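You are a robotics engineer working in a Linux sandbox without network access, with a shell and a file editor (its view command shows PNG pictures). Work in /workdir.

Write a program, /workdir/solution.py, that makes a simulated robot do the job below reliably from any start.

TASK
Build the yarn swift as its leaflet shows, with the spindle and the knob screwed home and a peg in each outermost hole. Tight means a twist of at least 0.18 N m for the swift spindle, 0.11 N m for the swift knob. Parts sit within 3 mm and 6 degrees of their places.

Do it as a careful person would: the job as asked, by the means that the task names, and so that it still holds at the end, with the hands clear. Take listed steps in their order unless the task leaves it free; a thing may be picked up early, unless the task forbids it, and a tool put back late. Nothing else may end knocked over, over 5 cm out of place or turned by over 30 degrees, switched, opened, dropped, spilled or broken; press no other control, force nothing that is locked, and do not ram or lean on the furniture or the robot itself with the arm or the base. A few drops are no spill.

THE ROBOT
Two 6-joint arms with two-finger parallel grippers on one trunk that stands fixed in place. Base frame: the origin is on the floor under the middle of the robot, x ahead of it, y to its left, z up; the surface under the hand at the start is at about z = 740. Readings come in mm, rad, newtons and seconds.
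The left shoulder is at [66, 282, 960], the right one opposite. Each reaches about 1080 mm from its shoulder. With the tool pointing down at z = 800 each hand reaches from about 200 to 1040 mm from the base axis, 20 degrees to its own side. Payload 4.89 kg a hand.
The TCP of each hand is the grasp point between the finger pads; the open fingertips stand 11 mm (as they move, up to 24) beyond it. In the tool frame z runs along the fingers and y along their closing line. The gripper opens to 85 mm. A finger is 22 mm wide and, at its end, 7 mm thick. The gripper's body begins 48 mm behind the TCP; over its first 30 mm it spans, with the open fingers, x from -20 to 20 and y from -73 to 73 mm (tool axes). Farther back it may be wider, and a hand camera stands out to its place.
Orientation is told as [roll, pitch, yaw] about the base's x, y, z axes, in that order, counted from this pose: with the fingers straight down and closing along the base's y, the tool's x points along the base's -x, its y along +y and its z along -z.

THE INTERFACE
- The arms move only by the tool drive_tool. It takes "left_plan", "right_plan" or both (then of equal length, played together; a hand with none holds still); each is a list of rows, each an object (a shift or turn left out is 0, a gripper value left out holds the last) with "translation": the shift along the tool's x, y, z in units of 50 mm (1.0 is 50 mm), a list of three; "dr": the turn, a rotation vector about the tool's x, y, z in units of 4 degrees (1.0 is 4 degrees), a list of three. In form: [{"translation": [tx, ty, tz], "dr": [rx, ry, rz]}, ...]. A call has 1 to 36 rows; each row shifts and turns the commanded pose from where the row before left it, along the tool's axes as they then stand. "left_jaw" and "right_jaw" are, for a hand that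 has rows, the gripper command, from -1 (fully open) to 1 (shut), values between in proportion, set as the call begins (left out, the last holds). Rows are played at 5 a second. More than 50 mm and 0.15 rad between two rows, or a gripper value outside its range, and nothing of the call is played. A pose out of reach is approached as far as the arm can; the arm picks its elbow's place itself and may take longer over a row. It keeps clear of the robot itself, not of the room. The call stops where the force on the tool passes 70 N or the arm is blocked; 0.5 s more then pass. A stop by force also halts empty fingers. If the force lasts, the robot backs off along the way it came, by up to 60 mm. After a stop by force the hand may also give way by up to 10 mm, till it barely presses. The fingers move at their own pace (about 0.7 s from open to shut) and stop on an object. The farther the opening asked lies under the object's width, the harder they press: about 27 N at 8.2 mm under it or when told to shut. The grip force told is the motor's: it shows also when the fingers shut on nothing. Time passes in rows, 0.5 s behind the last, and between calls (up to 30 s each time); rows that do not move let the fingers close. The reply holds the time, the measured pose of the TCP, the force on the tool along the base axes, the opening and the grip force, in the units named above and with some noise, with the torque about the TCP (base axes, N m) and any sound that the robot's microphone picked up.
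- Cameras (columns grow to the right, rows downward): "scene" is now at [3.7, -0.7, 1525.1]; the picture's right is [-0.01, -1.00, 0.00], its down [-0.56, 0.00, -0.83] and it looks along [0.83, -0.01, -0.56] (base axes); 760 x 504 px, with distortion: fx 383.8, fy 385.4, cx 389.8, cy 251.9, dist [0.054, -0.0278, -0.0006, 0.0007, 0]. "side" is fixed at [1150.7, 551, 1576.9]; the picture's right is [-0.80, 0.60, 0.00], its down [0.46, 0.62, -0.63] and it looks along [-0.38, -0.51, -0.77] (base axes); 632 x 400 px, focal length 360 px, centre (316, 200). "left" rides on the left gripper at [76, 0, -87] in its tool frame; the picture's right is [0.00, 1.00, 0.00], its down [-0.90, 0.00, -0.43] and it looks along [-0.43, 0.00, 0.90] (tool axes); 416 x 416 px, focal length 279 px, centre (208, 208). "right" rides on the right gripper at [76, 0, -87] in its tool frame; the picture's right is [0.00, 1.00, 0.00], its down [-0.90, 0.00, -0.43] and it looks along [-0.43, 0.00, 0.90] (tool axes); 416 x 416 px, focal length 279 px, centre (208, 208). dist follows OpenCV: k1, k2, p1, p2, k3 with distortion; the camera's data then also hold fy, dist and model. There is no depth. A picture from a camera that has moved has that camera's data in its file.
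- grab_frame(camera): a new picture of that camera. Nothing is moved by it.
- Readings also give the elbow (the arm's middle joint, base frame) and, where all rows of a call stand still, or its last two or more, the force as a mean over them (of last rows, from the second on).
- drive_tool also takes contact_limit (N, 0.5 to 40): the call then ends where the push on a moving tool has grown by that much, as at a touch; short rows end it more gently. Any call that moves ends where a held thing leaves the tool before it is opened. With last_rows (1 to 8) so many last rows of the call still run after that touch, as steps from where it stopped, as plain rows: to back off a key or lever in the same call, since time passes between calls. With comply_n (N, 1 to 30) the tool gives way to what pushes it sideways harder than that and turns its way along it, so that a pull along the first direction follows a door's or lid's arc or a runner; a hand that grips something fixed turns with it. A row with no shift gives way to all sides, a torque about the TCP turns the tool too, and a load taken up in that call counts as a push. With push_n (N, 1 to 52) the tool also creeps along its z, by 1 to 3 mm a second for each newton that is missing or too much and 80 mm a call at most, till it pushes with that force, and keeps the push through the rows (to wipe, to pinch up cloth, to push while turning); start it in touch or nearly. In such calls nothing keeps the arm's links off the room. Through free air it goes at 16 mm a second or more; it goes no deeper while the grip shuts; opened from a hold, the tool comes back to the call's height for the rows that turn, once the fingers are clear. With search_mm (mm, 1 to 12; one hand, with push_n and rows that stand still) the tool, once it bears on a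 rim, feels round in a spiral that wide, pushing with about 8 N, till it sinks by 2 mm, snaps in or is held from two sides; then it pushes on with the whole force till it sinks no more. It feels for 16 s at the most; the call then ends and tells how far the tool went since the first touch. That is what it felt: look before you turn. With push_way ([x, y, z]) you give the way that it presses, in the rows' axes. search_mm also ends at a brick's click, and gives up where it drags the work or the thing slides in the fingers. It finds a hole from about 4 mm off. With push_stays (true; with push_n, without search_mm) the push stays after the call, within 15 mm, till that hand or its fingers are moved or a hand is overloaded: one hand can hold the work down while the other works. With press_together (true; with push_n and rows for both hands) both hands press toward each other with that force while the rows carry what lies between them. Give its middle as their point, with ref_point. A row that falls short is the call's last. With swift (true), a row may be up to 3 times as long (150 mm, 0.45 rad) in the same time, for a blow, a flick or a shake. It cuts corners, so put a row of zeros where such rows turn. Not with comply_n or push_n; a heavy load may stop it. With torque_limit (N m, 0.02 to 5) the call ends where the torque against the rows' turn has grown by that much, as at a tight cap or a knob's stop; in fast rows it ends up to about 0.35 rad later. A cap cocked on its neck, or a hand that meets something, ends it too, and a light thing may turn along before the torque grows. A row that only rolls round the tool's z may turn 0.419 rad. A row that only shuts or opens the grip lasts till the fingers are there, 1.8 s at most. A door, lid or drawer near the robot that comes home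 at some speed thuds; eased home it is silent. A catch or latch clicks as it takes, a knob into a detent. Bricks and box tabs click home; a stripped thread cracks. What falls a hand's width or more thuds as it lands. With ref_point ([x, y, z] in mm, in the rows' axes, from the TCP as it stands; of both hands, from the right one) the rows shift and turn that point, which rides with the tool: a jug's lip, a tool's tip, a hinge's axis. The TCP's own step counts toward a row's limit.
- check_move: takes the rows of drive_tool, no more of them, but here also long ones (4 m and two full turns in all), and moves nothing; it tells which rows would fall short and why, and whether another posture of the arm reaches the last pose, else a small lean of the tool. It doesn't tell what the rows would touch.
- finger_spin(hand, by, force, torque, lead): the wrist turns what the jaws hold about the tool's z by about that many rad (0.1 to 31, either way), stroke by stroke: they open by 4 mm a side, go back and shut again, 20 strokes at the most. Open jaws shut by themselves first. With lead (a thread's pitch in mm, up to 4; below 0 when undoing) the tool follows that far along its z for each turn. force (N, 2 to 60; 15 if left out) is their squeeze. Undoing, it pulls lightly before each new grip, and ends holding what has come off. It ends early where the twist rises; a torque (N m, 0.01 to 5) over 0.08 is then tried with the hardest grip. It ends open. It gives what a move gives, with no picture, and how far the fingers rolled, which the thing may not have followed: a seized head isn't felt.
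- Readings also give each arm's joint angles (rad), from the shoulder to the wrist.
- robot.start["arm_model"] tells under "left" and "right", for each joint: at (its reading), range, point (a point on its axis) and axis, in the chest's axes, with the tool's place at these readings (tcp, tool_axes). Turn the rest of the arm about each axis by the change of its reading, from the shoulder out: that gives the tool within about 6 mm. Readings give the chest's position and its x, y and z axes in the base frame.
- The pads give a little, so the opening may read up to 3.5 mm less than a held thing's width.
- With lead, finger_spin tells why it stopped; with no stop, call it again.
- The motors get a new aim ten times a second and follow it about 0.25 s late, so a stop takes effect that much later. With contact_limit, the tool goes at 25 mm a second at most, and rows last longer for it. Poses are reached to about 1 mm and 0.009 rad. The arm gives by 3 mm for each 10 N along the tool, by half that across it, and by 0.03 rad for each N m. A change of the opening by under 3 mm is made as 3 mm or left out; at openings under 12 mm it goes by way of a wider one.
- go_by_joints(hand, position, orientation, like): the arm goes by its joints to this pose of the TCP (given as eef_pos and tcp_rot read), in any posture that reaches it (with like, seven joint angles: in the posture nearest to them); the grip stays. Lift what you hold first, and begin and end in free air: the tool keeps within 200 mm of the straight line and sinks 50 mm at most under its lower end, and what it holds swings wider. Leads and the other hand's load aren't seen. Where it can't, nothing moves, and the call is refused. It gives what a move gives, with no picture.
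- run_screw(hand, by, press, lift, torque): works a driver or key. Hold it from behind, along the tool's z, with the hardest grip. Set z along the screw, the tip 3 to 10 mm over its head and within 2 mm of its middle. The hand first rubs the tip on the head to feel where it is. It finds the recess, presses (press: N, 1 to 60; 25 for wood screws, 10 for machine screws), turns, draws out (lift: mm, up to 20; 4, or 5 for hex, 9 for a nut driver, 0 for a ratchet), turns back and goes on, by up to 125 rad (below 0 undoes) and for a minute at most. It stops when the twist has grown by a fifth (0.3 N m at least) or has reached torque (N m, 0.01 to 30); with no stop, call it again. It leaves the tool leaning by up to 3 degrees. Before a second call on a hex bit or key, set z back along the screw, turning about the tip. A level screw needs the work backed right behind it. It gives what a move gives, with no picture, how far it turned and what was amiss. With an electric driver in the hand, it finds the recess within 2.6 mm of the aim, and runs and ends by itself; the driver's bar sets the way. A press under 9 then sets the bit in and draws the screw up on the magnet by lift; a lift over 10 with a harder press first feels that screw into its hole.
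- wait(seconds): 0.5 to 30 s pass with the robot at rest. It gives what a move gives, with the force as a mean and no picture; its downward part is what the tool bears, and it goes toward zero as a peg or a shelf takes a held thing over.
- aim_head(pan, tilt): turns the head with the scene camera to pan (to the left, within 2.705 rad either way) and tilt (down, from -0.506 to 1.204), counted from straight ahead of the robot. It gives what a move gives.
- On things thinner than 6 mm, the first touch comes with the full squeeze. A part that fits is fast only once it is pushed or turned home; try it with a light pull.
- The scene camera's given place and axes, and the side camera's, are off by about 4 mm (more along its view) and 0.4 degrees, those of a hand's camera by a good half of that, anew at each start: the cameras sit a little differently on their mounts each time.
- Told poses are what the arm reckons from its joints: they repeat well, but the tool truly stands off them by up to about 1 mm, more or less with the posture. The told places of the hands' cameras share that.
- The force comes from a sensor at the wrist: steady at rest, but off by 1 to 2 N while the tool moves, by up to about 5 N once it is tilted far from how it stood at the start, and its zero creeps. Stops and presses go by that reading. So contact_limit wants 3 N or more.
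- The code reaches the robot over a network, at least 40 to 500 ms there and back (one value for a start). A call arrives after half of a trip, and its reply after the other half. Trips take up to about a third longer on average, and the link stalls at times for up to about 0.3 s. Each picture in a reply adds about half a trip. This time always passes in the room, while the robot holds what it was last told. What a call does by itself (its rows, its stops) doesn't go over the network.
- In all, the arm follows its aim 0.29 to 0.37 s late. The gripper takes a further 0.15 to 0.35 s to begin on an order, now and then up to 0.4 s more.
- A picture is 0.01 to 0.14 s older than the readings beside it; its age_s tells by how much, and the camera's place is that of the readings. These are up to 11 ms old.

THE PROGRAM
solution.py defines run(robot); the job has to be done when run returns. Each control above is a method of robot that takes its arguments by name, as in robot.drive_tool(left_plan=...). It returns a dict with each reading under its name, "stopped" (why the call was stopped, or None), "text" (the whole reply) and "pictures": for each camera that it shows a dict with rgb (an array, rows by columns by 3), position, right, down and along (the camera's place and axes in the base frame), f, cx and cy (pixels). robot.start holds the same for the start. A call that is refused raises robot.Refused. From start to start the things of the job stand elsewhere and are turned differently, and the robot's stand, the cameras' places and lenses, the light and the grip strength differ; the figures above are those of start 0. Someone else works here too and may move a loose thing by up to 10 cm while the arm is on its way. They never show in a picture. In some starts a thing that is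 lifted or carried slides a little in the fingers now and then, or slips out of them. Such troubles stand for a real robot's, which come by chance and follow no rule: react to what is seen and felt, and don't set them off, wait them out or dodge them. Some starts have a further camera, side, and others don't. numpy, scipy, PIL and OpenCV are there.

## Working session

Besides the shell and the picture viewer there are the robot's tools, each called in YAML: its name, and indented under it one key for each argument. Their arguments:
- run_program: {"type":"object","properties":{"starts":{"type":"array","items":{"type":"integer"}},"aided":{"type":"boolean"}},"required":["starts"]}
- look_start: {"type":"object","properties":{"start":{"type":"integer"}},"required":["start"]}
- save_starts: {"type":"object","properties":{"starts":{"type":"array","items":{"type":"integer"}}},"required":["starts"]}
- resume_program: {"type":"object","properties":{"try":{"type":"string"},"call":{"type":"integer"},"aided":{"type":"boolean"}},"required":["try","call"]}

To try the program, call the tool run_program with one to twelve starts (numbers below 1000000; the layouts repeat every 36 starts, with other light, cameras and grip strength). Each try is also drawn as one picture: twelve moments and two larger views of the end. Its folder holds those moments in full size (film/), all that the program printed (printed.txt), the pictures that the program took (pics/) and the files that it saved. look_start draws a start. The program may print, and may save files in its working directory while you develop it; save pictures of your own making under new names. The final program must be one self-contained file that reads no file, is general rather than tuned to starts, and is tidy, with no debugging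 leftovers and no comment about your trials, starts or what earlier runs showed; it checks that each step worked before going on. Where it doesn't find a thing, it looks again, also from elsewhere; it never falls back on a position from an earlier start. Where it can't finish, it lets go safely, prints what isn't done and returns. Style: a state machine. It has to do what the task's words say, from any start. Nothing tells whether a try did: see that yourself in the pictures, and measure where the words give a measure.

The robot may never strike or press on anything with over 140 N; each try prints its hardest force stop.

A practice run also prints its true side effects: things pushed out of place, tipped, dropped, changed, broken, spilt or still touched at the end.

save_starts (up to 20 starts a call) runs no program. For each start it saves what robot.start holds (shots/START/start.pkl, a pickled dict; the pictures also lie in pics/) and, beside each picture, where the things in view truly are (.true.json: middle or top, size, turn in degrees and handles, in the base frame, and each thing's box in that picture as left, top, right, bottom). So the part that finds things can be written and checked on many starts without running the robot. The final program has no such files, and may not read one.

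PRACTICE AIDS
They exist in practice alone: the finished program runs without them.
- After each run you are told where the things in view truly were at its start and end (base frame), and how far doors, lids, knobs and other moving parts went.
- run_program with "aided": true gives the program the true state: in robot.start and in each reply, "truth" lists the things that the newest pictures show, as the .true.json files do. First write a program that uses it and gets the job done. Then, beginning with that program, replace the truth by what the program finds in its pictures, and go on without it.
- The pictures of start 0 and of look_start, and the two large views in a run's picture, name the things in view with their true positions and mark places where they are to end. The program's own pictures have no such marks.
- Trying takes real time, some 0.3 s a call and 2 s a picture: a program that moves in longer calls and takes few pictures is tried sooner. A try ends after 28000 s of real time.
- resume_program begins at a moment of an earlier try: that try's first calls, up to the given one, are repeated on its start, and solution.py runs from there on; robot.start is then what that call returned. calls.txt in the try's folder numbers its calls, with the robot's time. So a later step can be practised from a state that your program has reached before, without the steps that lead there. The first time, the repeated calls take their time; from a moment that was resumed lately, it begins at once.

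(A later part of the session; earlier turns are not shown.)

```bash
cd /workdir && cat src/g_skills.py
```

```text
# --------------------------------------------------------------------------
# Skills: looking, picking, placing and screwing
# --------------------------------------------------------------------------

CARRY_HEIGHT = 38.0
NUDGES = [np.zeros((1, 3)), ring(1.2, 0, 5), ring(2.2, 0, 8)]  # tried in turn where a part does not go in


@dataclass
class Seat:
    """A part's place on the part that carries it, or on the board if there is none.

    Coming down, the part meets its hole or notch at the height entry and is let go at the height drop.
    """
    carrier: Part
    offset: np.ndarray
    entry: float = 0.0
    drop: float = 0.0

    @property
    def pose(self):
        return self.carrier.pose @ self.offset if self.carrier else self.offset

    def goals(self, shape):
        return [(goal, 0.0) for goal in turns_of(shape, moved(self.pose, UP * self.drop))]


class Worker:
    def __init__(self, robot):
        self.robot, self.scene = robot, Scene()
        self.hands = [Hand(robot, "left", 1), Hand(robot, "right", -1)]
        self.planner = Planner(self.scene, self.hands)
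        self.pressing = None  # the hand that holds the feet down

    # Moving

    @staticmethod
    def rest_pose(hand):
        return pose((480, 400 * hand.side, 1020), TOOL_DOWN)

    def is_parked(self, hand):
        return norm(hand.tool[:3, 3] - self.rest_pose(hand)[:3, 3]) < 10

    def park(self, hand):
        if not self.is_parked(hand):
            self.go(hand, self.rest_pose(hand))

    def go(self, hand, end, gap=None):
        """Takes the hand through free air, with the narrower of its two gaps."""
        narrow = hand.gap if gap is None else min(gap, hand.gap)
        route = self.planner.path(hand, end, narrow)
        if route is None:
            raise Setback(f"there is no clear way for the {hand.name} hand")
        hand.drive(*route, step=25 if hand.held else 45, gap=gap if narrow < hand.gap - 1 else None)
        if norm(hand.tool[:3, 3] - end[:3, 3]) > 2:
            hand.drive(end)
        if norm(hand.tool[:3, 3] - end[:3, 3]) > 5:
            raise Setback(f"the {hand.name} hand fell short")
        if gap is not None and gap > hand.gap + 1:
            hand.set_gap(gap)

    def travel(self, hand, end, gap=None):
        other = self.planner.other(hand)
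        if other is not self.pressing and not other.held:
            self.park(other)
        self.go(hand, end, gap)

    # Looking

    def picture(self, hand):
        reply = self.robot.grab_frame(camera=hand.name)
        return View(reply["pictures"][hand.name], hand.camera, self.scene.board, hand)

    def pictures_from(self, hand, tools):
        views = []
        for tool in tools:
            self.travel(hand, tool, None if hand.held else WIDEST)
            views.append(self.picture(hand))
        return views

    def look_at(self, part, count=2):
        """Close pictures of a part, by the hand that sees it best."""
        distance = 250 if part.shape.is_bar else 215 if part.shape is PEG else 190
        points = carry(part.pose, part.shape.surface[::len(part.shape.surface) // 12]) + 2 * UP
        points += (part.position + 2 * UP) - points.mean(0)
        options = [(*self.planner.viewpoints(hand, points, distance, count, [part], -0.2 * part.shape.is_bar), hand)
                   for hand in self.hands]
        cost, tools, hand = min(options, key=lambda option: option[0] + 0.7 * self.is_parked(option[2]))
        if not np.isfinite(cost):
            raise Setback(f"the {part.name} lies where the hands cannot look at it", part)
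        return self.pictures_from(hand, tools)

    def overview(self, hand, variant=0):
        """Pictures from above of the hand's half of the board; each variant looks from elsewhere."""
        tools = []
        for x, y in ((-110, 330), (90, 330), (90, 110), (-110, 110)):
            point = self.scene.board.position + [x, y * hand.side, 0]
            for lean in range(15 * (x > 0), 50, 8):
                rotation = turn(LEFT * -lean * DEG) @ turn(UP * variant * 1.1 * hand.side) @ TOOL_DOWN
                eye = CAMERA_MOUNT[:3, 3] + (400 - 20 * variant) * CAMERA_MOUNT[:3, :3] @ unit([0, -0.22, 1])
                tool = pose(point - rotation @ eye, rotation)
                if Posture(hand.side, tool).reachable and self.planner.room(hand, tool, WIDEST) > 20:
                    tools.append(tool)
                    break
        return self.pictures_from(hand, tools)

    def calibrate(self, hand, views):
        """Learns how the hand's camera really sits, from a bar seen from five sides."""
        scene = self.scene
        for shape in (ARM, CROSS_FOOT)[::hand.side]:
            target = Part("bar", shape)
            if search(target, views, [], scene.board) > 0.6 and abs(target.axis[2]) > 0.999:
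                break
        else:
            raise Setback("no bar lies flat for checking the camera")
        tools = []
        for azimuth, back, height in ((-100, 30, 165), (-50, 90, 215), (0, 30, 165), (50, 90, 215), (100, 30, 165)):
            options = [pose(target.position + [-back - more, 0, height], turn(UP * azimuth * DEG) @ TOOL_DOWN)
                       for more in (0, 40, 80)]
            tools += [tool for tool in options if Posture(hand.side, tool).reachable][:1]
        if fit([target], self.pictures_from(hand, tools), (), RESTING, (10, 8, 5, 3, 2, 2), hand.camera) < GOOD_FIT:
            hand.camera.correction = np.eye(4)
            raise Setback(f"the {hand.name} camera could not be checked")

    def find_missing(self, views):
        """Looks for the parts whose places are not known, on the board and on top of other things."""
        scene = self.scene
        for part in scene.loose():
            finds = []
            for lift in (0, 20, 45, 70) if part.pose is None else ():
                finds.append((search(part, views, scene.things(scene.leaflet), scene.board, lift), part.pose))
                if finds[-1][0] > 0.72:
                    break
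            if finds:
                part.pose = max(finds, key=lambda find: find[0])[1]

    def survey(self, views=None):
        """Brings the whole scene up to date."""
        scene = self.scene
        for variant in (0, 1, -1):
            views = views or [view for hand in self.hands for view in self.overview(hand, variant)]
            if scene.built and self.refit_swift(views) < GOOD_FIT:
                self.find_swift(views)
            for part in scene.loose():
                if part.pose is not None and self.refit(part, best_views(views, part.position), 3.0) < GOOD_FIT:
                    part.pose = None
            self.find_missing(views)
            missing = [part for part in scene.parts if part.pose is None]
            if not missing:
                return views
            views = None
        raise Setback(f"the {missing[0].name} is nowhere to be seen")

    def others(self, *parts):
        scene = self.scene
        return scene.things(scene.leaflet, scene.board, *parts, *(hand.held for hand in self.hands))

    def refit(self, part, views, play, *without):
        """Fits a part that should be within about this far of where it is believed to be."""
        tilt = 0.003 if abs(part.axis[2]) > 0.9999 else 0.02 * play
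        leeway = (play, play, 0.3 * play, tilt, tilt, 0.02 * play)
        return fit([part], views, self.others(part, *without), leeway, (8, 5, 3, 2))

    def refit_swift(self, views):
        """Fits what is built: the feet with what is fast on them, then the arms, which turn freely."""
        foot, built = self.scene.foot, self.scene.built
        turning = [part for part in built if part.shape in (ARM, PEG)]
        before = foot.position
        score = fit([part for part in built if part not in turning], views, self.others(), RESTING)
        for part in turning:
            part.pose = moved(part.pose, foot.position - before)
        poses, trials = [part.pose for part in turning], []
        for angle in np.array([0, 8, -8, 16, -16, 26, -26, 38, -38]) * DEG if turning else ():
            for part, at in zip(turning, poses):
                part.pose = turned(at, turn(UP * angle), foot.position)
            trials.append((fit(turning, views, self.others(), (0.05, 0.05, 0.05, 1e-3, 1e-3, 0.3)),
                           [part.pose for part in turning]))
            if trials[-1][0] > 0.65:
                break
        for part, at in zip(turning, max(trials, key=lambda trial: trial[0])[1] if trials else ()):
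            part.pose = at
        return score

    def find_swift(self, views):
        """Looks for what is built, should it have been moved as a whole."""
        scene, trials = self.scene, []
        poses, cells = [part.pose for part in scene.built], work_area(scene.board)
        for shape, height in ((SWIFT_FOOT, 18), (ARM, 72)):
            known = [part for part in scene.loose() if part.pose is not None]
            image = colour_map(views, shape.colour, cells, [BOARD_TOP + height], known)
            for x, y, yaw in peaks(image, cells, *shape.size[:2], np.arange(0, np.pi, 3 * DEG), 3):
                change = turned(np.eye(4), turn(UP * wrap(yaw - bearing(poses[0][:3, 0]), np.pi / 2)), poses[0][:3, 3])
                for part, at in zip(scene.built, poses):
                    part.pose = moved(change @ at, [x - poses[0][0, 3], y - poses[0][1, 3], 0])
                trials.append((self.refit_swift(views), [part.pose for part in scene.built]))
        score, found = max(trials, key=lambda trial: trial[0], default=(0.0, poses))
        for part, at in zip(scene.built, found if score > GOOD_FIT else poses):
            part.pose = at

    def locate(self, part):
        """Finds out from close by how a loose part lies."""
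        scene = self.scene
        for _ in range(4):
            if part.pose is None:
                self.survey()
            views, before = self.look_at(part, 3 if part.shape in (SPINDLE, KNOB) else 2), part.pose
            lift = max(carry(before, part.shape.surface)[:, 2].min() - ground(scene.board, part.position), 0)
            yaw = bearing(before[:3, 0] if part.shape.is_bar else before[:3, 2])
            score = recognise(part, views, self.others(part), scene.board,
                              carry(before, part.shape.middle[None])[0], yaw, lift)
            if score > GOOD_FIT + 0.1 and norm(part.position - before[:3, 3]) < 20:
                return
            if score < GOOD_FIT + 0.1:
                search(part, views, self.others(part), scene.board)
        raise Setback(f"the {part.name} could not be made out", part)

    def height_in_seat(self, part, seat, views, heights=(0.0,)):
        """How far above its seat the part is seen to sit, or None if it is not there or is askew."""
        trials = []
        for height in {*heights, seat.entry / 2, seat.entry}:
            trial = Part(part.name, part.shape, moved(seat.pose, UP * height))
            trials.append((fit([trial], views, self.others(part), (2, 2, 5, 0.04, 0.04, 0.04), (6, 4, 3, 2)), trial))
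        score, best = max(trials, key=lambda trial: trial[0])
        error = best.position - seat.pose[:3, 3]
        askew = angle_between(best.axis, seat.pose[:3, 2]) > (2.5 if part.shape.is_bar else 8) * DEG
        if score > GOOD_FIT and norm(error[:2]) < (5 if part.shape in (SPINDLE, PEG) else 2.5) and not askew:
            return error[2]
        return None

    # Picking and placing

    def pick(self, move):
        hand, part, grip = move.hand, move.part, move.grip
        planned = part.pose
        self.travel(hand, backed(planned @ inverse(grip.at), APPROACH), move.opening)
        if self.refit(part, [self.picture(hand)], 2.0) < GOOD_FIT - 0.1 or norm(part.position - planned[:3, 3]) > 4:
            part.pose = planned
            raise Setback(f"the {part.name} is not where it was")
        tool = part.pose @ inverse(grip.at)
        hand.drive(backed(tool, 30))
        if hand.drive(tool, step=4, contact_limit=6) and norm(hand.tool[:3, 3] - tool[:3, 3]) > 2:
            hand.drive(backed(tool, APPROACH), step=15)
            raise Setback(f"the fingers met something on their way to the {part.name}", part)
        hand.set_gap(0)
        if not -3.5 < hand.gap - grip.width < 2.5:
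            hand.set_gap(move.opening)
            hand.drive(backed(tool, APPROACH), step=15)
            raise Setback(f"the fingers did not get the {part.name} right", part)
        held = inverse(hand.tool) @ part.pose
        held[1, 3] = grip.at[1, 3]
        hand.take(part, pose(held[:3, 3], grip.at[:3, :3]))
        self.lift(hand)

    def lift(self, hand):
        """Raises the held part to where it can be carried, and off the spindle if it is on it."""
        part, spindle = hand.held, self.scene.spindle
        rise = CARRY_HEIGHT
        if spindle in self.scene.built and norm((part.position - spindle.position)[:2]) < 25:
            rise = max(spindle.position[2] + 60 - carry(part.pose, part.shape.surface)[:, 2].min(), 10)
        hand.drive(moved(hand.aim, UP * rise), step=10)

    def refit_grip(self, hand, view):
        """Sees how the held part sits; it may have slid along the pads or swung between them."""
        part, trials = hand.held, []
        for slide, swing_by in [(0, 0), (5, 0), (10, 0), (0, 12), (0, -12), (5, 25), (5, -25)]:
            guess = moved(turned(part.pose, turn(hand.tool[:3, 1] * swing_by * DEG), hand.tool[:3, 3]), -UP * slide)
            trial = Part(part.name, part.shape, guess)
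            play = 4.0 if trials else 1.0
            leeway = (1.5 * play, 0.7, 0.6 * play, 0.005, 0.02 * play, 0.005)
            trials.append((fit([trial], [view], (), leeway, frame=hand.tool[:3, :3]) + 0.05 * (not trials), trial))
            if trials[0][0] > 0.8:
                break
        score, best = max(trials, key=lambda trial: trial[0])
        if score > GOOD_FIT - 0.1:
            hand.grip, part.pose = inverse(hand.tool) @ best.pose, best.pose

    def sight(self, hand, seat, hover):
        """From over the seat, sees where the held part and the seat are to each other."""
        back, across = unit(hover[:3, 0] * [1, 1, 0]), unit(hover[:3, 1] * [1, 1, 0])
        asides = [moved(hover, -ahead * back + side * across + UP * 10)
                  for ahead, side in ((55, 40), (55, -40), (0, 55), (0, -55), (-50, 0))] if seat.carrier else []
        asides = [tool for tool in asides if Posture(hand.side, tool).reachable and self.planner.is_clear(hand, tool)]
        views = self.pictures_from(hand, asides[:1] + [hover])
        self.refit_grip(hand, views[-1])
        if seat.carrier and self.refit_swift(views) < GOOD_FIT - 0.1 and hand.held.shape is not PEG:
            raise Setback("the swift is not where it was")
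        if hand.held.shape is PEG and seat.carrier:
            arm = Part("arm", ARM, seat.carrier.pose)
            if fit([arm], views, self.others(seat.carrier), (1.5, 1.5, 1, 0.003, 0.02, 0.02), (5, 3, 2)) < GOOD_FIT:
                raise Setback("the arm is not where it was")
            return arm.pose @ seat.offset
        return seat.pose

    def aim_at(self, hand, at):
        """Brings the held part to a pose, its lower end as exactly as the arm's steps allow."""
        hand.drive(at @ inverse(hand.grip), step=10)
        end = np.array([[0, 0, hand.held.shape.surface[:, 2].min()]])
        for _ in range(2):
            error = (carry(at, end) - carry(hand.held.pose, end))[0] * [1, 1, 0]
            if np.abs(error).max() > 0.55:
                hand.drive(moved(hand.aim, np.round(error)))

    def lower(self, hand, height, step):
        """Goes straight down till the held part is at this height or touches; tells whether it touched."""
        way = hand.held.position[2] - height
        return way > 0.5 and hand.drive(moved(hand.aim, -UP * way), step=step, contact_limit=4)

    def set_in(self, hand, seat, goal):
        """Brings the held part down into its seat, turned as in goal."""
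        part = hand.held
        twist = pose(rotation=seat.pose[:3, :3].T @ goal[:3, :3])
        for nudges in NUDGES:
            hover = moved(seat.pose @ twist, UP * max(seat.entry + 22, CARRY_HEIGHT)) @ inverse(hand.grip)
            at = self.sight(hand, seat, hover) @ twist
            tool = moved(at, UP * (seat.drop + 2)) @ inverse(hand.grip)
            if not Posture(hand.side, tool).reachable or self.planner.room(hand, tool, hand.gap, part) < -2:
                raise Setback(f"the {part.name} has shifted too far in the fingers")
            level = at[2, 3]
            for nudge in nudges:
                self.aim_at(hand, moved(at, UP * (seat.entry + 4) + nudge))
                if not seat.carrier:
                    self.lower(hand, level - 6, 1.5)
                    if part.position[2] > level + 5:
                        raise Setback(f"something is under the {part.name}")
                    return
                if not self.lower(hand, level + max(seat.entry - 6, seat.drop - 1), 1.0):
                    self.lower(hand, level + seat.drop - 1, 2.0)
                if part.position[2] < level + seat.drop + min((seat.entry - seat.drop) / 2, 3.5):
                    return
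                hand.drive(moved(hand.aim, UP * (level + seat.entry + 4 - part.position[2])), step=8)
        raise Setback(f"the {part.name} does not go into its place")

    def release(self, hand):
        part, width = hand.held, hand.gap
        inside = fingertip(width) - carry(hand.grip, part.shape.surface[::3])[:, 2].min()
        hand.let_go(width + 10)
        self.withdraw(hand, min(max(inside + 10, 25), 75))

    def withdraw(self, hand, distance):
        hand.drive(backed(hand.aim, distance), step=15)

    def put_down(self, hand, goal):
        part = hand.held
        self.set_in(hand, Seat(None, goal), goal)
        self.release(hand)
        part.pose = goal

    # Screwing

    def press_feet(self, hand, tool):
        above = moved(tool, 5 * UP)
        self.travel(hand, backed(above, 70), 0.0)
        self.pressing = hand
        hand.drive(backed(above, 20), step=15)
        if hand.drive(above, step=4, contact_limit=5) or not hand.drive(moved(tool, -6 * UP), step=1.5, contact_limit=4):
            raise Setback("the fingers did not come down on the foot")
        hand.follow([hand.aim] * 8, push_n=15, push_way=(-hand.tool[2, :3]).tolist(), push_stays=True)

    def free_feet(self):
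        hand, self.pressing = self.pressing, None
        if hand:
            hand.drive(moved(hand.aim, 6 * UP), backed(moved(hand.aim, 6 * UP), 70), step=15)
            self.park(hand)

    def screw(self, part, depth, lead, torque, undo=False):
        """One hand holds the feet while the other turns the part down; tells whether it came tight.

        The fingertips reach depth below the part's middle.
        """
        scene, width = self.scene, part.shape.band[2]

        def place():
            return np.append(scene.foot.position[:2], part.position[2] - depth + fingertip(width))

        options = []
        for hand in self.hands:
            tool = with_roll(hand.side, place(), -UP, 0.0)
            cost, press = self.planner.hold(self.planner.other(hand), tool)
            options.append((cost + Posture(hand.side, backed(tool, APPROACH)).strain(), hand, tool, press))
        cost, hand, tool, press = min(options, key=lambda option: option[0])
        if not np.isfinite(cost):
            raise Setback(f"there is no room to hold the feet and turn the {part.name}")
        self.press_feet(self.planner.other(hand), press)
        self.travel(hand, backed(tool, 65), width + 16)
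        self.refit_swift([self.picture(hand)])
        tool = pose(place(), tool[:3, :3])
        hand.drive(backed(tool, 35))
        if hand.drive(tool, step=4, contact_limit=6):
            self.withdraw(hand, 65)
            raise Setback(f"the fingers met something on their way to the {part.name}")
        if undo:
            hand.spin(-4 * np.pi, -lead, 0.5)
        tight = any(hand.spin(by, lead, torque) for by in (28, 20, 14))
        self.withdraw(hand, 75)
        self.free_feet()
        return tight
```

```bash
cd /workdir && cat src/h_job.py dev/trace.py dev/resume.py dev/build.py dev/data.py
```

```text
# --------------------------------------------------------------------------
# The job, as a state machine
# --------------------------------------------------------------------------

class State(Enum):
    """The value of each state says what is still to do in it."""
    SURVEY = "find the parts"
    CLEAR_SITE = "clear a place on the board"
    FOOT = "lay down the swift foot"
    CROSS_FOOT = "lay the cross foot into it"
    SPINDLE = "stand the spindle in the feet"
    TIGHTEN_SPINDLE = "screw the spindle home"
    LOWER_WASHER = "put on the lower washer"
    LOWER_ARM = "put on the lower arm"
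    UPPER_ARM = "put on the upper arm"
    UPPER_WASHER = "put on the upper washer"
    KNOB = "start the knob on the spindle"
    TIGHTEN_KNOB = "screw the knob home"
    PEGS = "stand a peg in each outermost hole"
    INSPECT = "check the swift"
    DONE = "nothing"


MAX_SETBACKS = 7  # in one state
# Heights over the swift foot's middle: as the part stands on its thread, and screwed home.
SPINDLE_HEIGHTS, KNOB_HEIGHTS = (44.5, 38.5), (90.0, 83.0)
SPINDLE_TORQUE, KNOB_TORQUE = 0.27, 0.17


class Job(Worker):
    def __init__(self, robot):
        super().__init__(robot)
        self.seats = {}  # of the built parts
        self.state_of = {}  # in which each of them was put in
        self.calibrated, self.cocked = [], False
        self.state, self.setbacks = State.SURVEY, Counter()

    def run(self):
        while self.state is not State.DONE:
            try:
                self.state = getattr(self, "do_" + self.state.name.lower())()
            except (Setback, self.robot.Refused) as setback:
                if not self.recover(setback):
                    return self.give_up()
        print("The yarn swift is built.")

    # The states. Each returns the next one, or raises a Setback.

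    def do_survey(self):
        scene = self.scene
        for hand in self.hands:
            self.park(hand)
        self.robot.aim_head(pan=0.1 * (-1) ** self.setbacks[self.state] * self.setbacks[self.state], tilt=0.75)
        picture = self.robot.grab_frame(camera="scene")["pictures"]["scene"]
        if find_board(scene.board, View(picture, Camera(), scene.board)) < 0.3:
            raise Setback("the board is not to be seen")
        scene.leaflet.pose, views = scene.board.pose, []
        for hand in self.hands:
            own = self.overview(hand)
            if hand not in self.calibrated:
                self.calibrate(hand, own)
                self.calibrated.append(hand)
            views += own
        fit([scene.board], views, (), RESTING)
        scene.leaflet.pose = scene.board.pose
        views = self.survey(views)
        tell_feet_apart(scene.foot, scene.cross_foot, views, self.others(scene.foot, scene.cross_foot))
        find_holder(scene.holder, scene.pegs, views, self.others(), scene.board)
        return State.CLEAR_SITE

    def do_clear_site(self):
        self.scene.choose_site()
        for part in self.scene.in_the_way():
            self.locate(part)
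            self.put_aside(part)
        return State.FOOT

    def do_foot(self):
        scene, foot = self.scene, self.scene.foot
        if scene.in_the_way():
            return State.CLEAR_SITE
        seat = Seat(None, scene.site)
        move = self.fetch(foot, seat)
        self.put_down(move.hand, move.goal)
        self.locate(foot)
        if foot.axis[2] < 0.999 or norm(foot.position - scene.site[:3, 3]) > 15:
            raise Setback("the swift foot does not lie flat in its place")
        self.record(foot, seat)
        return State.CROSS_FOOT

    def do_cross_foot(self):
        self.install(self.scene.cross_foot, Seat(self.scene.foot, CROSSWISE, entry=9, drop=5.5))
        return State.SPINDLE

    def do_spindle(self):
        self.install(self.scene.spindle, self.on_axis(SPINDLE_HEIGHTS[0], entry=9))
        return State.TIGHTEN_SPINDLE

    def do_tighten_spindle(self):
        self.tighten(self.scene.spindle, SPINDLE_HEIGHTS, depth=24, lead=1.0, torque=SPINDLE_TORQUE)
        return State.LOWER_WASHER

    def do_lower_washer(self):
        self.install(self.nearest(self.scene.washers), self.on_axis(43, entry=44))
        return State.LOWER_ARM

    def do_lower_arm(self):
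        arm = max(self.loose_of(self.scene.arms), key=lambda part: part.axis[2])
        self.install(arm, self.on_axis(55, entry=36))
        return State.UPPER_ARM

    def do_upper_arm(self):
        self.align_arms()
        lower = next(arm for arm in self.scene.arms if arm in self.scene.built)
        self.install(self.nearest(self.scene.arms), Seat(lower, CROSSWISE, entry=28, drop=5.5))
        return State.UPPER_WASHER

    def do_upper_washer(self):
        self.install(self.nearest(self.scene.washers), self.on_axis(67, entry=20))
        return State.KNOB

    def do_knob(self):
        self.align_arms()
        self.install(self.scene.knob, self.on_axis(KNOB_HEIGHTS[0], entry=4))
        return State.TIGHTEN_KNOB

    def do_tighten_knob(self):
        self.tighten(self.scene.knob, KNOB_HEIGHTS, depth=6, lead=1.25, torque=KNOB_TORQUE)
        return State.PEGS

    def do_pegs(self):
        self.align_arms()
        self.install(*self.next_peg())
        if self.loose_of(self.scene.pegs):
            self.setbacks[State.PEGS] = 0
            return State.PEGS
        return State.INSPECT

    def do_inspect(self):
        self.refit_swift(self.look_at(self.scene.built[4], 3))
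        self.align_arms()
        views = [view for hand in self.hands for view in self.overview(hand)]
        self.refit_swift(views)
        state = self.check_built(views)
        for hand in self.hands:
            self.park(hand)
        return state or State.DONE

    # What the states have in common

    def on_axis(self, height, entry):
        return Seat(self.scene.foot, pose(UP * height), entry)

    def loose_of(self, parts):
        return [part for part in parts if part not in self.scene.built]

    def nearest(self, parts):
        return min(self.loose_of(parts), key=lambda part: norm(part.position - self.scene.foot.position))

    def record(self, part, seat):
        self.scene.built.append(part)
        self.seats[part], self.state_of[part] = seat, self.state

    def next_peg(self):
        """The next peg and its hole. Opposite holes follow each other, to keep the arms level."""
        holes = [Seat(arm, pose((end * PEG_RADIUS, 0, 43.5 * up), (np.eye(4) if up > 0 else FLIP)[:3, :3]), entry=14)
                 for arm in self.scene.arms for up in [np.sign(arm.axis[2])] for end in (1, -1)]
        pegs = self.loose_of(self.scene.pegs)
        taken = [peg.position for peg in self.scene.pegs if peg not in pegs]
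        holes = [hole for hole in holes if all(norm(hole.pose[:3, 3] - place) > 30 for place in taken)]
        holes.sort(key=lambda hole: sum(other.carrier is hole.carrier for other in holes))

        def effort(peg, hole):
            return min(sum(max(norm(place[:2] - [60, 420 * side]) - 800, 0) ** 2
                           for place in (peg.position, hole.pose[:3, 3])) for side in (1, -1))

        return min(itertools.permutations(pegs), key=lambda order: sum(map(effort, order, holes)))[0], holes[0]

    def ways_to_lie(self, part, wanted=UP):
        """How the part may be put aside, as (rotation, cost); a bar best lies with its notch as wanted."""
        yaws = [turn(UP * yaw * DEG) for yaw in range(0, 180, 30)]
        if part.shape.is_bar:
            flat = (np.eye(4) if wanted[2] > 0 else FLIP)[:3, :3]
            if abs(part.axis[2]) > abs(part.pose[2, 1]):
                return [(yaw @ (np.eye(4) if part.axis[2] > 0 else FLIP)[:3, :3], 0) for yaw in yaws]
            return [(yaw @ turn(AHEAD * roll * DEG) @ flat, 0) for yaw in yaws for roll in (48, -48)]
        lying = [(turn(UP * yaw * DEG) @ turn(LEFT * np.pi / 2), 3 * (part.shape is KNOB)) for yaw in range(0, 360, 60)]
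        return {WASHER: [(np.eye(3), 0)], KNOB: [(np.eye(3), 0)] + lying}.get(part.shape, lying)

    def move_aside(self, part, wanted=UP):
        places = self.scene.free_places(part, self.ways_to_lie(part, wanted))
        goals = [(goal, cost) for place, cost in places for goal in turns_of(part.shape, place)]
        return self.planner.move(part, goals, CARRY_HEIGHT) if goals else None

    def put_aside(self, part, wanted=UP, depth=0):
        """Puts a part down at a free spot, where possible in a way that is better to grip."""
        hindrance, room = self.planner.hindrance(part)
        move = self.move_aside(part, wanted) if room > -1 or depth else None
        if move is None:
            if room > 35 or depth > 1:
                raise Setback(f"the fingers cannot get at the {part.name}")
            self.locate(hindrance)
            return self.put_aside(hindrance, hindrance.axis, depth + 1)
        self.pick(move)
        self.put_down(move.hand, move.goal)

    def fetch(self, part, seat):
        """Picks the part up by a grip that fits its seat, first moving whatever stands against that."""
        for _ in range(5):
            self.locate(part)
            move = None
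            if self.planner.hindrance(part)[1] > -1:
                move = self.planner.move(part, seat.goals(part.shape), seat.entry + 25, straight=part.shape is KNOB)
            if move and move.cost < 6:
                self.pick(move)
                return move
            self.put_aside(part, seat.pose[:3, 2])
        raise Setback(f"no grip was found for the {part.name}")

    def install(self, part, seat):
        """Brings a part into its seat, unless it is there already, and sees that it sits."""
        if norm(part.position - seat.pose[:3, 3]) > 8 or not self.is_seated(part, seat):
            move = self.fetch(part, seat)
            self.set_in(move.hand, seat, move.goal)
            if part.shape is KNOB:
                move.hand.spin(2 * np.pi, 1.25, KNOB_TORQUE)
                self.withdraw(move.hand, APPROACH)
            else:
                self.release(move.hand)
            if not self.is_seated(part, seat):
                raise Setback(f"the {part.name} does not sit right", part)
        self.record(part, seat)

    def is_seated(self, part, seat):
        before, part.pose = part.pose, seat.pose
        views = self.look_at(part)
        self.refit_swift(views)
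        height = self.height_in_seat(part, seat, views)
        seated = height is not None and -(9 if part.shape in (KNOB, SPINDLE) else 4) < height < 2
        part.pose = moved(seat.pose, UP * height * (part.shape in (KNOB, SPINDLE))) if seated else before
        return seated

    def tighten(self, part, heights, **thread):
        """Screws a part down till the twist is reached, and sees that it has gone all the way."""
        undo, self.cocked = self.cocked, False
        tight = self.screw(part, undo=undo, **thread)
        seat = self.on_axis(heights[1], entry=heights[0] - heights[1])
        views = self.look_at(part, 3)
        self.refit_swift(views)
        height = self.height_in_seat(part, seat, views)
        if height is None:
            raise Setback(f"the {part.name} does not stand straight")
        if height > 2 or not tight:
            part.pose, self.cocked = moved(seat.pose, UP * height), tight
            raise Setback(f"the {part.name} is not screwed home")
        part.pose, self.seats[part] = seat.pose, seat

    def align_arms(self):
        """Turns the arms back over the feet where they have swung away."""
        scene = self.scene
        arms = [part for part in scene.built if part.shape is ARM]
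        for _ in range(6):
            error = wrap(bearing(scene.foot.pose[:3, 0]) - bearing(arms[0].pose[:3, 0]), np.pi)
            if abs(error) < 2 * DEG:
                return
            change = turned(np.eye(4), turn(UP * np.clip(error, -0.5, 0.5)), arms[0].position)
            hand, tool = self.planner.turning(arms, change)
            self.travel(hand, backed(tool, APPROACH), 46.0)
            if hand.drive(tool, step=4, contact_limit=6):
                self.withdraw(hand, APPROACH)
                raise Setback("the fingers met something on their way to the arm")
            hand.set_gap(24.0)
            hand.drive(*(turned(tool, turn(turn_vector(change[:3, :3]) * share), arms[0].position)
                         for share in (0.25, 0.5, 0.75, 1)), step=4)
            hand.set_gap(44.0)
            self.withdraw(hand, APPROACH)
            for part in scene.built:
                if part.shape in (ARM, PEG):
                    part.pose = change @ part.pose
            self.refit_swift(self.look_at(arms[0]))
        raise Setback("the arms do not stay over the feet")

    def check_built(self, views):
        """Takes the parts that have left their seats off the list; returns the state that puts them back."""
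        scene = self.scene
        for part in scene.built[:0:-1]:
            covered = part.shape is not PEG and part is not scene.built[-1]
            if covered or self.refit(Part(part.name, part.shape, part.pose), views, 1.0, part) > GOOD_FIT:
                continue
            if not self.is_seated(part, self.seats[part]):
                scene.built.remove(part)
                part.pose = None
                self.survey()
                return self.check_built(views) or self.state_of[part]
        return None

    # When things go wrong

    def make_safe(self):
        """Frees the feet, puts down whatever is held, and parks the hands."""
        self.free_feet()
        for hand in self.hands:
            if hand.held:
                self.lift(hand)
                part = hand.held
                places = self.scene.free_places(part, self.ways_to_lie(part, part.axis))
                goals = [(goal, cost) for place, cost in places for goal in turns_of(part.shape, place)]
                grip = Grip(hand.grip, hand.gap, 0, 0)
                cost, goal = self.planner.delivery(hand, part, grip, goals, CARRY_HEIGHT, 0) if goals else (np.inf, None)
                if np.isfinite(cost):
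                    self.put_down(hand, goal)
                else:
                    self.lower(hand, TABLE_TOP, 4.0)
                    self.release(hand)
            elif not self.is_parked(hand) and hand.tool[2, 3] < 930:
                self.withdraw(hand, 30)
        for hand in self.hands:
            self.park(hand)

    def recover(self, setback):
        """Gets the hands clear and looks at everything afresh; tells whether to go on."""
        while True:
            print(f"Setback while trying to {self.state.value}: {setback}")
            self.setbacks[self.state] += 1
            if self.setbacks[self.state] > MAX_SETBACKS:
                return False
            try:
                if getattr(setback, "part", None) in self.scene.loose():
                    setback.part.pose = None
                self.make_safe()
                if self.state is not State.SURVEY:
                    self.state = self.check_built(self.survey()) or self.state
                return True
            except (Setback, self.robot.Refused) as further:
                setback = further

    def give_up(self):
        try:
            self.make_safe()
        except (Setback, self.robot.Refused) as setback:
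            print(f"The hands could not be parked: {setback}")
        states = list(State)
        print("Not done: " + "; ".join(state.value for state in states[states.index(self.state):-1]) + ".")


def run(robot):
    Job(robot).run()
# ---- development hook: logs to trace.txt, saves views
import time as _time, pickle as _pickle, traceback as _tb
np.set_printoptions(precision=1, suppress=True, linewidth=170)
_LOG = []; _VIEWS = []; _TRUTH = {}; _T0 = _time.process_time(); _J = [None]; _N = [0]; _SIM = [0]
def _log(*a): _LOG.append(f"[c{_N[0]} v{len(_VIEWS)} t{_SIM[0]:.0f} cpu{_time.process_time()-_T0:.0f}] " + " ".join(str(x) for x in a))
def _p(at): return 'None' if at is None else f"{at[:3,3]} tilt{angle_between(at[:3,2],UP)/DEG:.1f} yaw{bearing(at[:3,0])/DEG:.1f}"
class _Spy:
    def __init__(s, r): s.r = r; s.start = r.start; s.Refused = r.Refused
    def __getattr__(s, n):
        def f(**k):
            _N[0] += 1; rep = getattr(s.r, n)(**k); _SIM[0] = rep.get('time', _SIM[0])
            if n == 'finger_spin': _log('   spin', k, '->', rep['stopped'], rep.get('fingers rolled'), 'z', rep[k['hand']+'_eef_pos'][2])
            elif rep.get('stopped') and 'as was asked' not in rep['stopped']: _log('   STOP', rep['stopped'])
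            if rep.get('heard'): _log('   HEARD', rep['heard'])
            if n == 'grab_frame': s.pic = rep['pictures'][k['camera']]; s.truth = rep.get('truth')
            return rep
        return f
def _true(part):
    T = _J[0].robot.truth
    if not T or part.pose is None: return ''
    c = [t for t in T if t['name'].split()[-1] == part.name.split()[-1]]
    if not c: return ''
    t = min(c, key=lambda t: norm(np.array(t['centre']) - part.position))
    return f" | truth-est {np.array(t['centre']) - part.position} tilt{t['tilt']} yaw{t['yaw']}"
def _wrap(cls, name, after=None, before=None):
    old = getattr(cls, name)
    def new(self, *a, **k):
        if before: before(self, *a, **k)
        r = old(self, *a, **k)
        if after: after(self, r, *a, **k)
        return r
    setattr(cls, name, new)
def _pic(s, v, h):
    _VIEWS.append(dict(pic=s.robot.pic, cam=h.name, corr=h.camera.correction, tool=h.tool, gap=h.gap, state=s.state.name, truth=s.robot.truth,
        held=s.scene.parts.index(h.held) if h.held else None, poses=[p.pose for p in s.scene.parts + [s.scene.holder, s.scene.board]], built=[s.scene.parts.index(p) for p in s.scene.built]))
_wrap(Worker, 'picture', _pic)
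_wrap(Worker, 'calibrate', lambda s, r, h, v: _log('calibrated', h.name, h.camera.correction[:3, 3], turn_vector(h.camera.correction[:3, :3]) / DEG))
_wrap(Worker, 'survey', lambda s, r, *a: _log('survey', '; '.join(f"{p.name} {p.position.round()} t{angle_between(p.axis,UP)/DEG:.0f}" for p in s.scene.loose())))
_wrap(Worker, 'locate', lambda s, r, p: _log(' located', p.name, _p(p.pose), _true(p)))
_wrap(Worker, 'pick', lambda s, r, m: _log(' picked gap', m.hand.gap), lambda s, m: _log(' pick', m.part.name, m.hand.name, f'lean{m.grip.lean/DEG:.0f} cost{m.cost:.1f} open{m.opening:.0f} grip', m.grip.at[:3, 3], 'goal', _p(m.goal)))
_wrap(Worker, 'refit_swift', lambda s, r, v: _log(f'  swift {r:.2f}', _p(s.scene.foot.pose), _true(s.scene.foot), *[f'armyaw{bearing(p.pose[:3,0])/DEG:.1f}' for p in s.scene.built[4:5]]))
def _g0(s, h, v): s._g = h.grip
_wrap(Worker, 'refit_grip', lambda s, r, h, v: _log('  grip change', h.grip[:3, 3] - s._g[:3, 3], turn_vector(h.grip[:3, :3] @ s._g[:3, :3].T) / DEG, 'score %.2f' % fit([Part('', h.held.shape, h.held.pose)], [v], (), FIXED, (2,)), _true(h.held)), _g0)
_wrap(Worker, 'aim_at', lambda s, r, h, at: _log('  aimed err', h.held.position - at[:3, 3], 'at', at[:3, 3]))
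_wrap(Worker, 'lower', lambda s, r, h, z, st: _log(f'  lower to {z:.1f}: touched {r} z {h.held.position[2]:.1f}'))
_wrap(Worker, 'height_in_seat', lambda s, r, p, seat, *a: _log(' height_in_seat', p.name, r if r is None else round(r, 1), _true(p)))
_wrap(Worker, 'press_feet', lambda s, r, h, t: _log(' pressing', h.name, _p(h.tool), 'off', h.tool[:3, 3] - t[:3, 3]))
_wrap(Job, 'put_aside', None, lambda s, p, *a: _log(' put aside', p.name))
_wrap(Planner, 'turning', lambda s, r, a, c: _log(' align by %.1f' % (turn_vector(c[:3, :3])[2] / DEG)))
_wrap(Scene, 'choose_site', lambda s, r: _log('site', _p(s.site), [p.name for p in s.in_the_way()]))
_wrap(Job, 'recover', None, lambda s, e: _log('SETBACK', e))
for _s in State:
    if _s is not State.DONE: _wrap(Job, 'do_' + _s.name.lower(), None, lambda s: (_log('==', s.state.name), _snap(s)))
_SNAPS = []
def _snap(j):
    sc = j.scene; al = sc.parts + [sc.holder, sc.board, sc.leaflet]
    _SNAPS.append(dict(call=_N[0], state=j.state.name, poses=[p.pose for p in al], built=[al.index(p) for p in sc.built], site=sc.site,
        seats={al.index(p): (al.index(s.carrier) if s.carrier else None, s.offset, s.entry, s.drop, j.state_of[p].name) for p, s in j.seats.items()},
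        cams=[(h.camera.correction, h.camera.green, h.camera.brightness) for h in j.hands], tools=[(h.tool, h.aim, h.gap) for h in j.hands]))
RESUME = None
def run(robot):
    if RESUME:
        sn = _pickle.loads(RESUME)
        for h, (t, a, g) in zip(('left', 'right'), sn['tools']):
            robot.start.setdefault(h + '_eef_pos', t[:3, 3]); robot.start.setdefault(h + '_finger_gap', g)
            robot.start.setdefault(h + '_tcp_rot', Rotation.from_matrix(t[:3, :3] @ TOOL_DOWN).as_euler('xyz'))
    j = _J[0] = Job(_Spy(robot)); j.robot.truth = None
    if RESUME:
        sc = j.scene; al = sc.parts + [sc.holder, sc.board, sc.leaflet]; _N[0] = sn['call']
        for p, at in zip(al, sn['poses']): p.pose = at
        sc.built = [al[i] for i in sn['built']]; sc.site = sn['site']; j.state = State[sn['state']]
        for i, (c, o, e, d, st) in sn['seats'].items(): j.seats[al[i]] = Seat(None if c is None else al[c], o, e, d); j.state_of[al[i]] = State[st]
        for h, c, t in zip(j.hands, sn['cams'], sn['tools']): h.camera.correction, h.camera.green, h.camera.brightness = c; h.track(t[1])
    try: j.run()
    except Exception: _log(_tb.format_exc()); print('CRASH', _tb.format_exc()[-700:])
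    finally:
        _log('end'); open('trace.txt', 'w').write('\n'.join(_LOG) + '\n'); _pickle.dump(dict(views=_VIEWS, snaps=_SNAPS), open('trace.pkl', 'wb'))
import sys,pickle,os
# resume.py RUN STATE [n] -> solution.py that continues from that state; prints the call number
sn=[s for s in pickle.load(open(sys.argv[1]+'/trace.pkl','rb'))['snaps'] if s['state']==sys.argv[2]][int(sys.argv[3]) if len(sys.argv)>3 else 0]
open('/tmp/res_hook.py','w').write('RESUME = %r\n'%pickle.dumps(sn))
os.system('python /workdir/dev/build.py /workdir/dev/trace.py /tmp/res_hook.py '+' '.join(sys.argv[4:])); print('call',sn['call'])
import sys,glob
# build.py [hook.py ...] -> solution.py
parts=[open(f).read().rstrip('\n') for f in sorted(glob.glob('/workdir/src/*.py'))+sys.argv[1:]]
open('/workdir/solution.py','w').write('\n\n\n'.join(parts)+'\n')
import pickle,glob,sys,numpy as np
sys.path.insert(0,'/workdir')
def lib(upto='z'):
    import types
    m=types.ModuleType('S'); sys.modules['S']=m; src='\n\n\n'.join(open(f).read() for f in sorted(glob.glob('/workdir/src/*.py')) if f.split('/')[-1][0]<=upto)
    open('/tmp/S_lib.py','w').write(src); exec(compile(src,'/tmp/S_lib.py','exec'),m.__dict__); return m
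RUNS={int(f.split('start')[1].split('/')[0]):f for f in sorted(glob.glob('/workdir/runs/01[78]_*/data.pkl'))}
def load(s): return pickle.load(open(RUNS[s],'rb'))
def true_parts(S,truth):
    out=[]
    sh={'swift foot':S.SWIFT_FOOT,'cross foot':S.CROSS_FOOT,'nylon washer':S.WASHER,'swift arm':S.ARM,'yarn peg':S.PEG,'swift spindle':S.SPINDLE,'swift knob':S.KNOB,'peg holder':S.HOLDER,'yarn swift project board':S.BOARD}
    for t in truth:
        if t['name'] not in sh: continue
        s=sh[t['name']]; yaw=t['yaw']+(90 if s in(S.HOLDER,S.BOARD) and (s is S.BOARD or t['size'][0]<100) else 0)
        p=S.Part(t['name'],s,S.pose(t['centre'],S.turn(S.UP*yaw*S.DEG)@S.turn(S.AHEAD*t['tilt']*S.DEG))); p.tilt=t['tilt']; out.append(p)
    return out
class FH:
    def __init__(s,tool,gap): s.tool,s.gap,s.held=tool,gap,None
def views(S,d,board):
    cams={c:S.Camera() for c in('left','right','scene')}; V=[]
    for v in d['views']:
        w=S.View(v['pic'],cams[v['cam']],board,FH(v['tool'],v['gap']) if v['cam']!='scene' else None); w.tag=v['tag']; w.cam=v['cam']; V.append(w)
    return V,cams
def draw(S,view,parts,others=(),sc=2,reach=2):
    import cv2
    im=view.rgb.copy(); im[view.clear==0]*=0.6; im[view.clear==0,2]+=40
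    im=cv2.resize(im.clip(0,255).astype(np.uint8),None,fx=sc,fy=sc,interpolation=cv2.INTER_CUBIC)
    for p in parts:
        m=S.Match(view,[p],[o for o in list(others)+list(parts) if o is not p and o.pose is not None],reach)
        if not m.size: continue
        px=view.project(m.points)[0]
        for a,pl,e in zip(px,m.plain,m.errors()):
            f=lambda q:tuple(int(round(((c+.5)*sc-.5)*8)) for c in q)
            good=pl>0.3 and abs(e)<1.5
            cv2.circle(im,f(a),8,(0,255,255) if good else (255,0,255),-1,cv2.LINE_AA,3)
    return im
def sheet(ims,cols,out='m'):
    import cv2
    ims=list(ims)
    while len(ims)%cols: ims.append(ims[0]*0)
    cv2.imwrite(f'/workdir/view/{out}.png',np.vstack([np.hstack(ims[i:i+cols]) for i in range(0,len(ims),cols)])[...,::-1])
def setup(S,s):
    d=load(s); P=true_parts(S,d['truth']); board=[p for p in P if p.shape is S.BOARD][0]
    V,cams=views(S,d,board)
    for cam in('left','right'):
        bar=sorted([p for p in P if p.name==('swift arm' if cam=='left' else 'cross foot')],key=lambda p:-p.position[1])[0]
        S.fit([S.Part('b',bar.shape,bar.pose)],[v for v in V if v.cam==cam and v.tag=='cal'],(),S.RESTING,(8,5,3,2,2),cams[cam])
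    return P,board,V
```

```bash
cd /workdir && python dev/build.py dev/trace.py && python -c "import solution"
```

```text
(no output)
```

run_program:
  starts: [4]
  aided: true

```text
start 4: the program ran to its end; ended at 1852 s after 843 calls; force stops 0; side effects: none; picture: runs/019_start4/film.png
truly, at the start (base frame, mm): swift foot middle [811.0, 170.0, 758.0], turned -109.0 degrees; cross foot middle [798.0, -191.0, 758.0], turned 1.0 degrees; nylon washer middle [682.0, 55.0, 753.0], turned -48.0 degrees; nylon washer middle [949.0, 188.0, 753.0], turned 172.0 degrees; swift arm middle [790.0, 319.0, 757.0], turned 1.0 degrees; swift arm middle [789.0, 394.0, 757.0], turned 1.0 degrees; yarn peg middle [749.0, -272.0, 806.0], turned -89.0 degrees; yarn peg middle [799.0, -271.0, 806.0], turned -89.0 degrees; yarn peg middle [849.0, -270.0, 806.0], turned -89.0 degrees; yarn peg middle [899.0, -270.0, 806.0], turned -89.0 degrees; swift spindle middle [635.0, -234.0, 764.0], turned -7.0 degrees; swift knob middle [655.0, 145.0, 760.0], turned -10.0 degrees; peg holder middle [799.0, -271.0, 760.0], turned -89.0 degrees; yarn swift project board middle [794.0, 64.0, 744.0], turned -89.0 degrees
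truly, at the end (base frame, mm): swift foot middle [742.0, -5.0, 758.0], turned -90.0 degrees; cross foot middle [742.0, -5.0, 758.0], turned 0.0 degrees; nylon washer middle [743.0, -6.0, 801.0], turned -61.0 degrees; nylon washer middle [742.0, -5.0, 825.0], turned 149.0 degrees; swift arm middle [742.0, -5.0, 813.0], turned -91.0 degrees; swift arm middle [742.0, -5.0, 813.0], turned -1.0 degrees; yarn peg middle [746.0, 150.0, 856.0], turned -76.0 degrees; yarn peg middle [799.0, -271.0, 806.0], turned -89.0 degrees; yarn peg middle [740.0, -182.0, 799.0], turned -158.0 degrees; yarn peg middle [899.0, -269.0, 806.0], turned -89.0 degrees; swift spindle middle [742.0, -5.0, 796.0], turned -30.0 degrees; swift knob middle [742.0, -5.0, 841.0], turned -3.0 degrees; peg holder middle [799.0, -271.0, 760.0], turned -89.0 degrees
Setback while trying to stand a peg in each outermost hole: the peg does not sit right
Setback while trying to stand a peg in each outermost hole: the peg does not sit right
Setback while trying to stand a peg in each outermost hole: the peg does not sit right
Setback while trying to stand a peg in each outermost hole: the peg does not sit right
Setback while trying to stand a peg in each outermost hole: the peg does not sit right
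Setback while trying to stand a peg in each outermost hole: the peg does not sit right
Setback while trying to stand a peg in each outermost hole: the peg does not sit right
Setback while trying to stand a peg in each outermost hole: the peg does not sit right
Setback while trying to stand a peg in each outermost hole: the peg does not go into its place
Not done: stand a peg in each outermost hole; check the swift.
```

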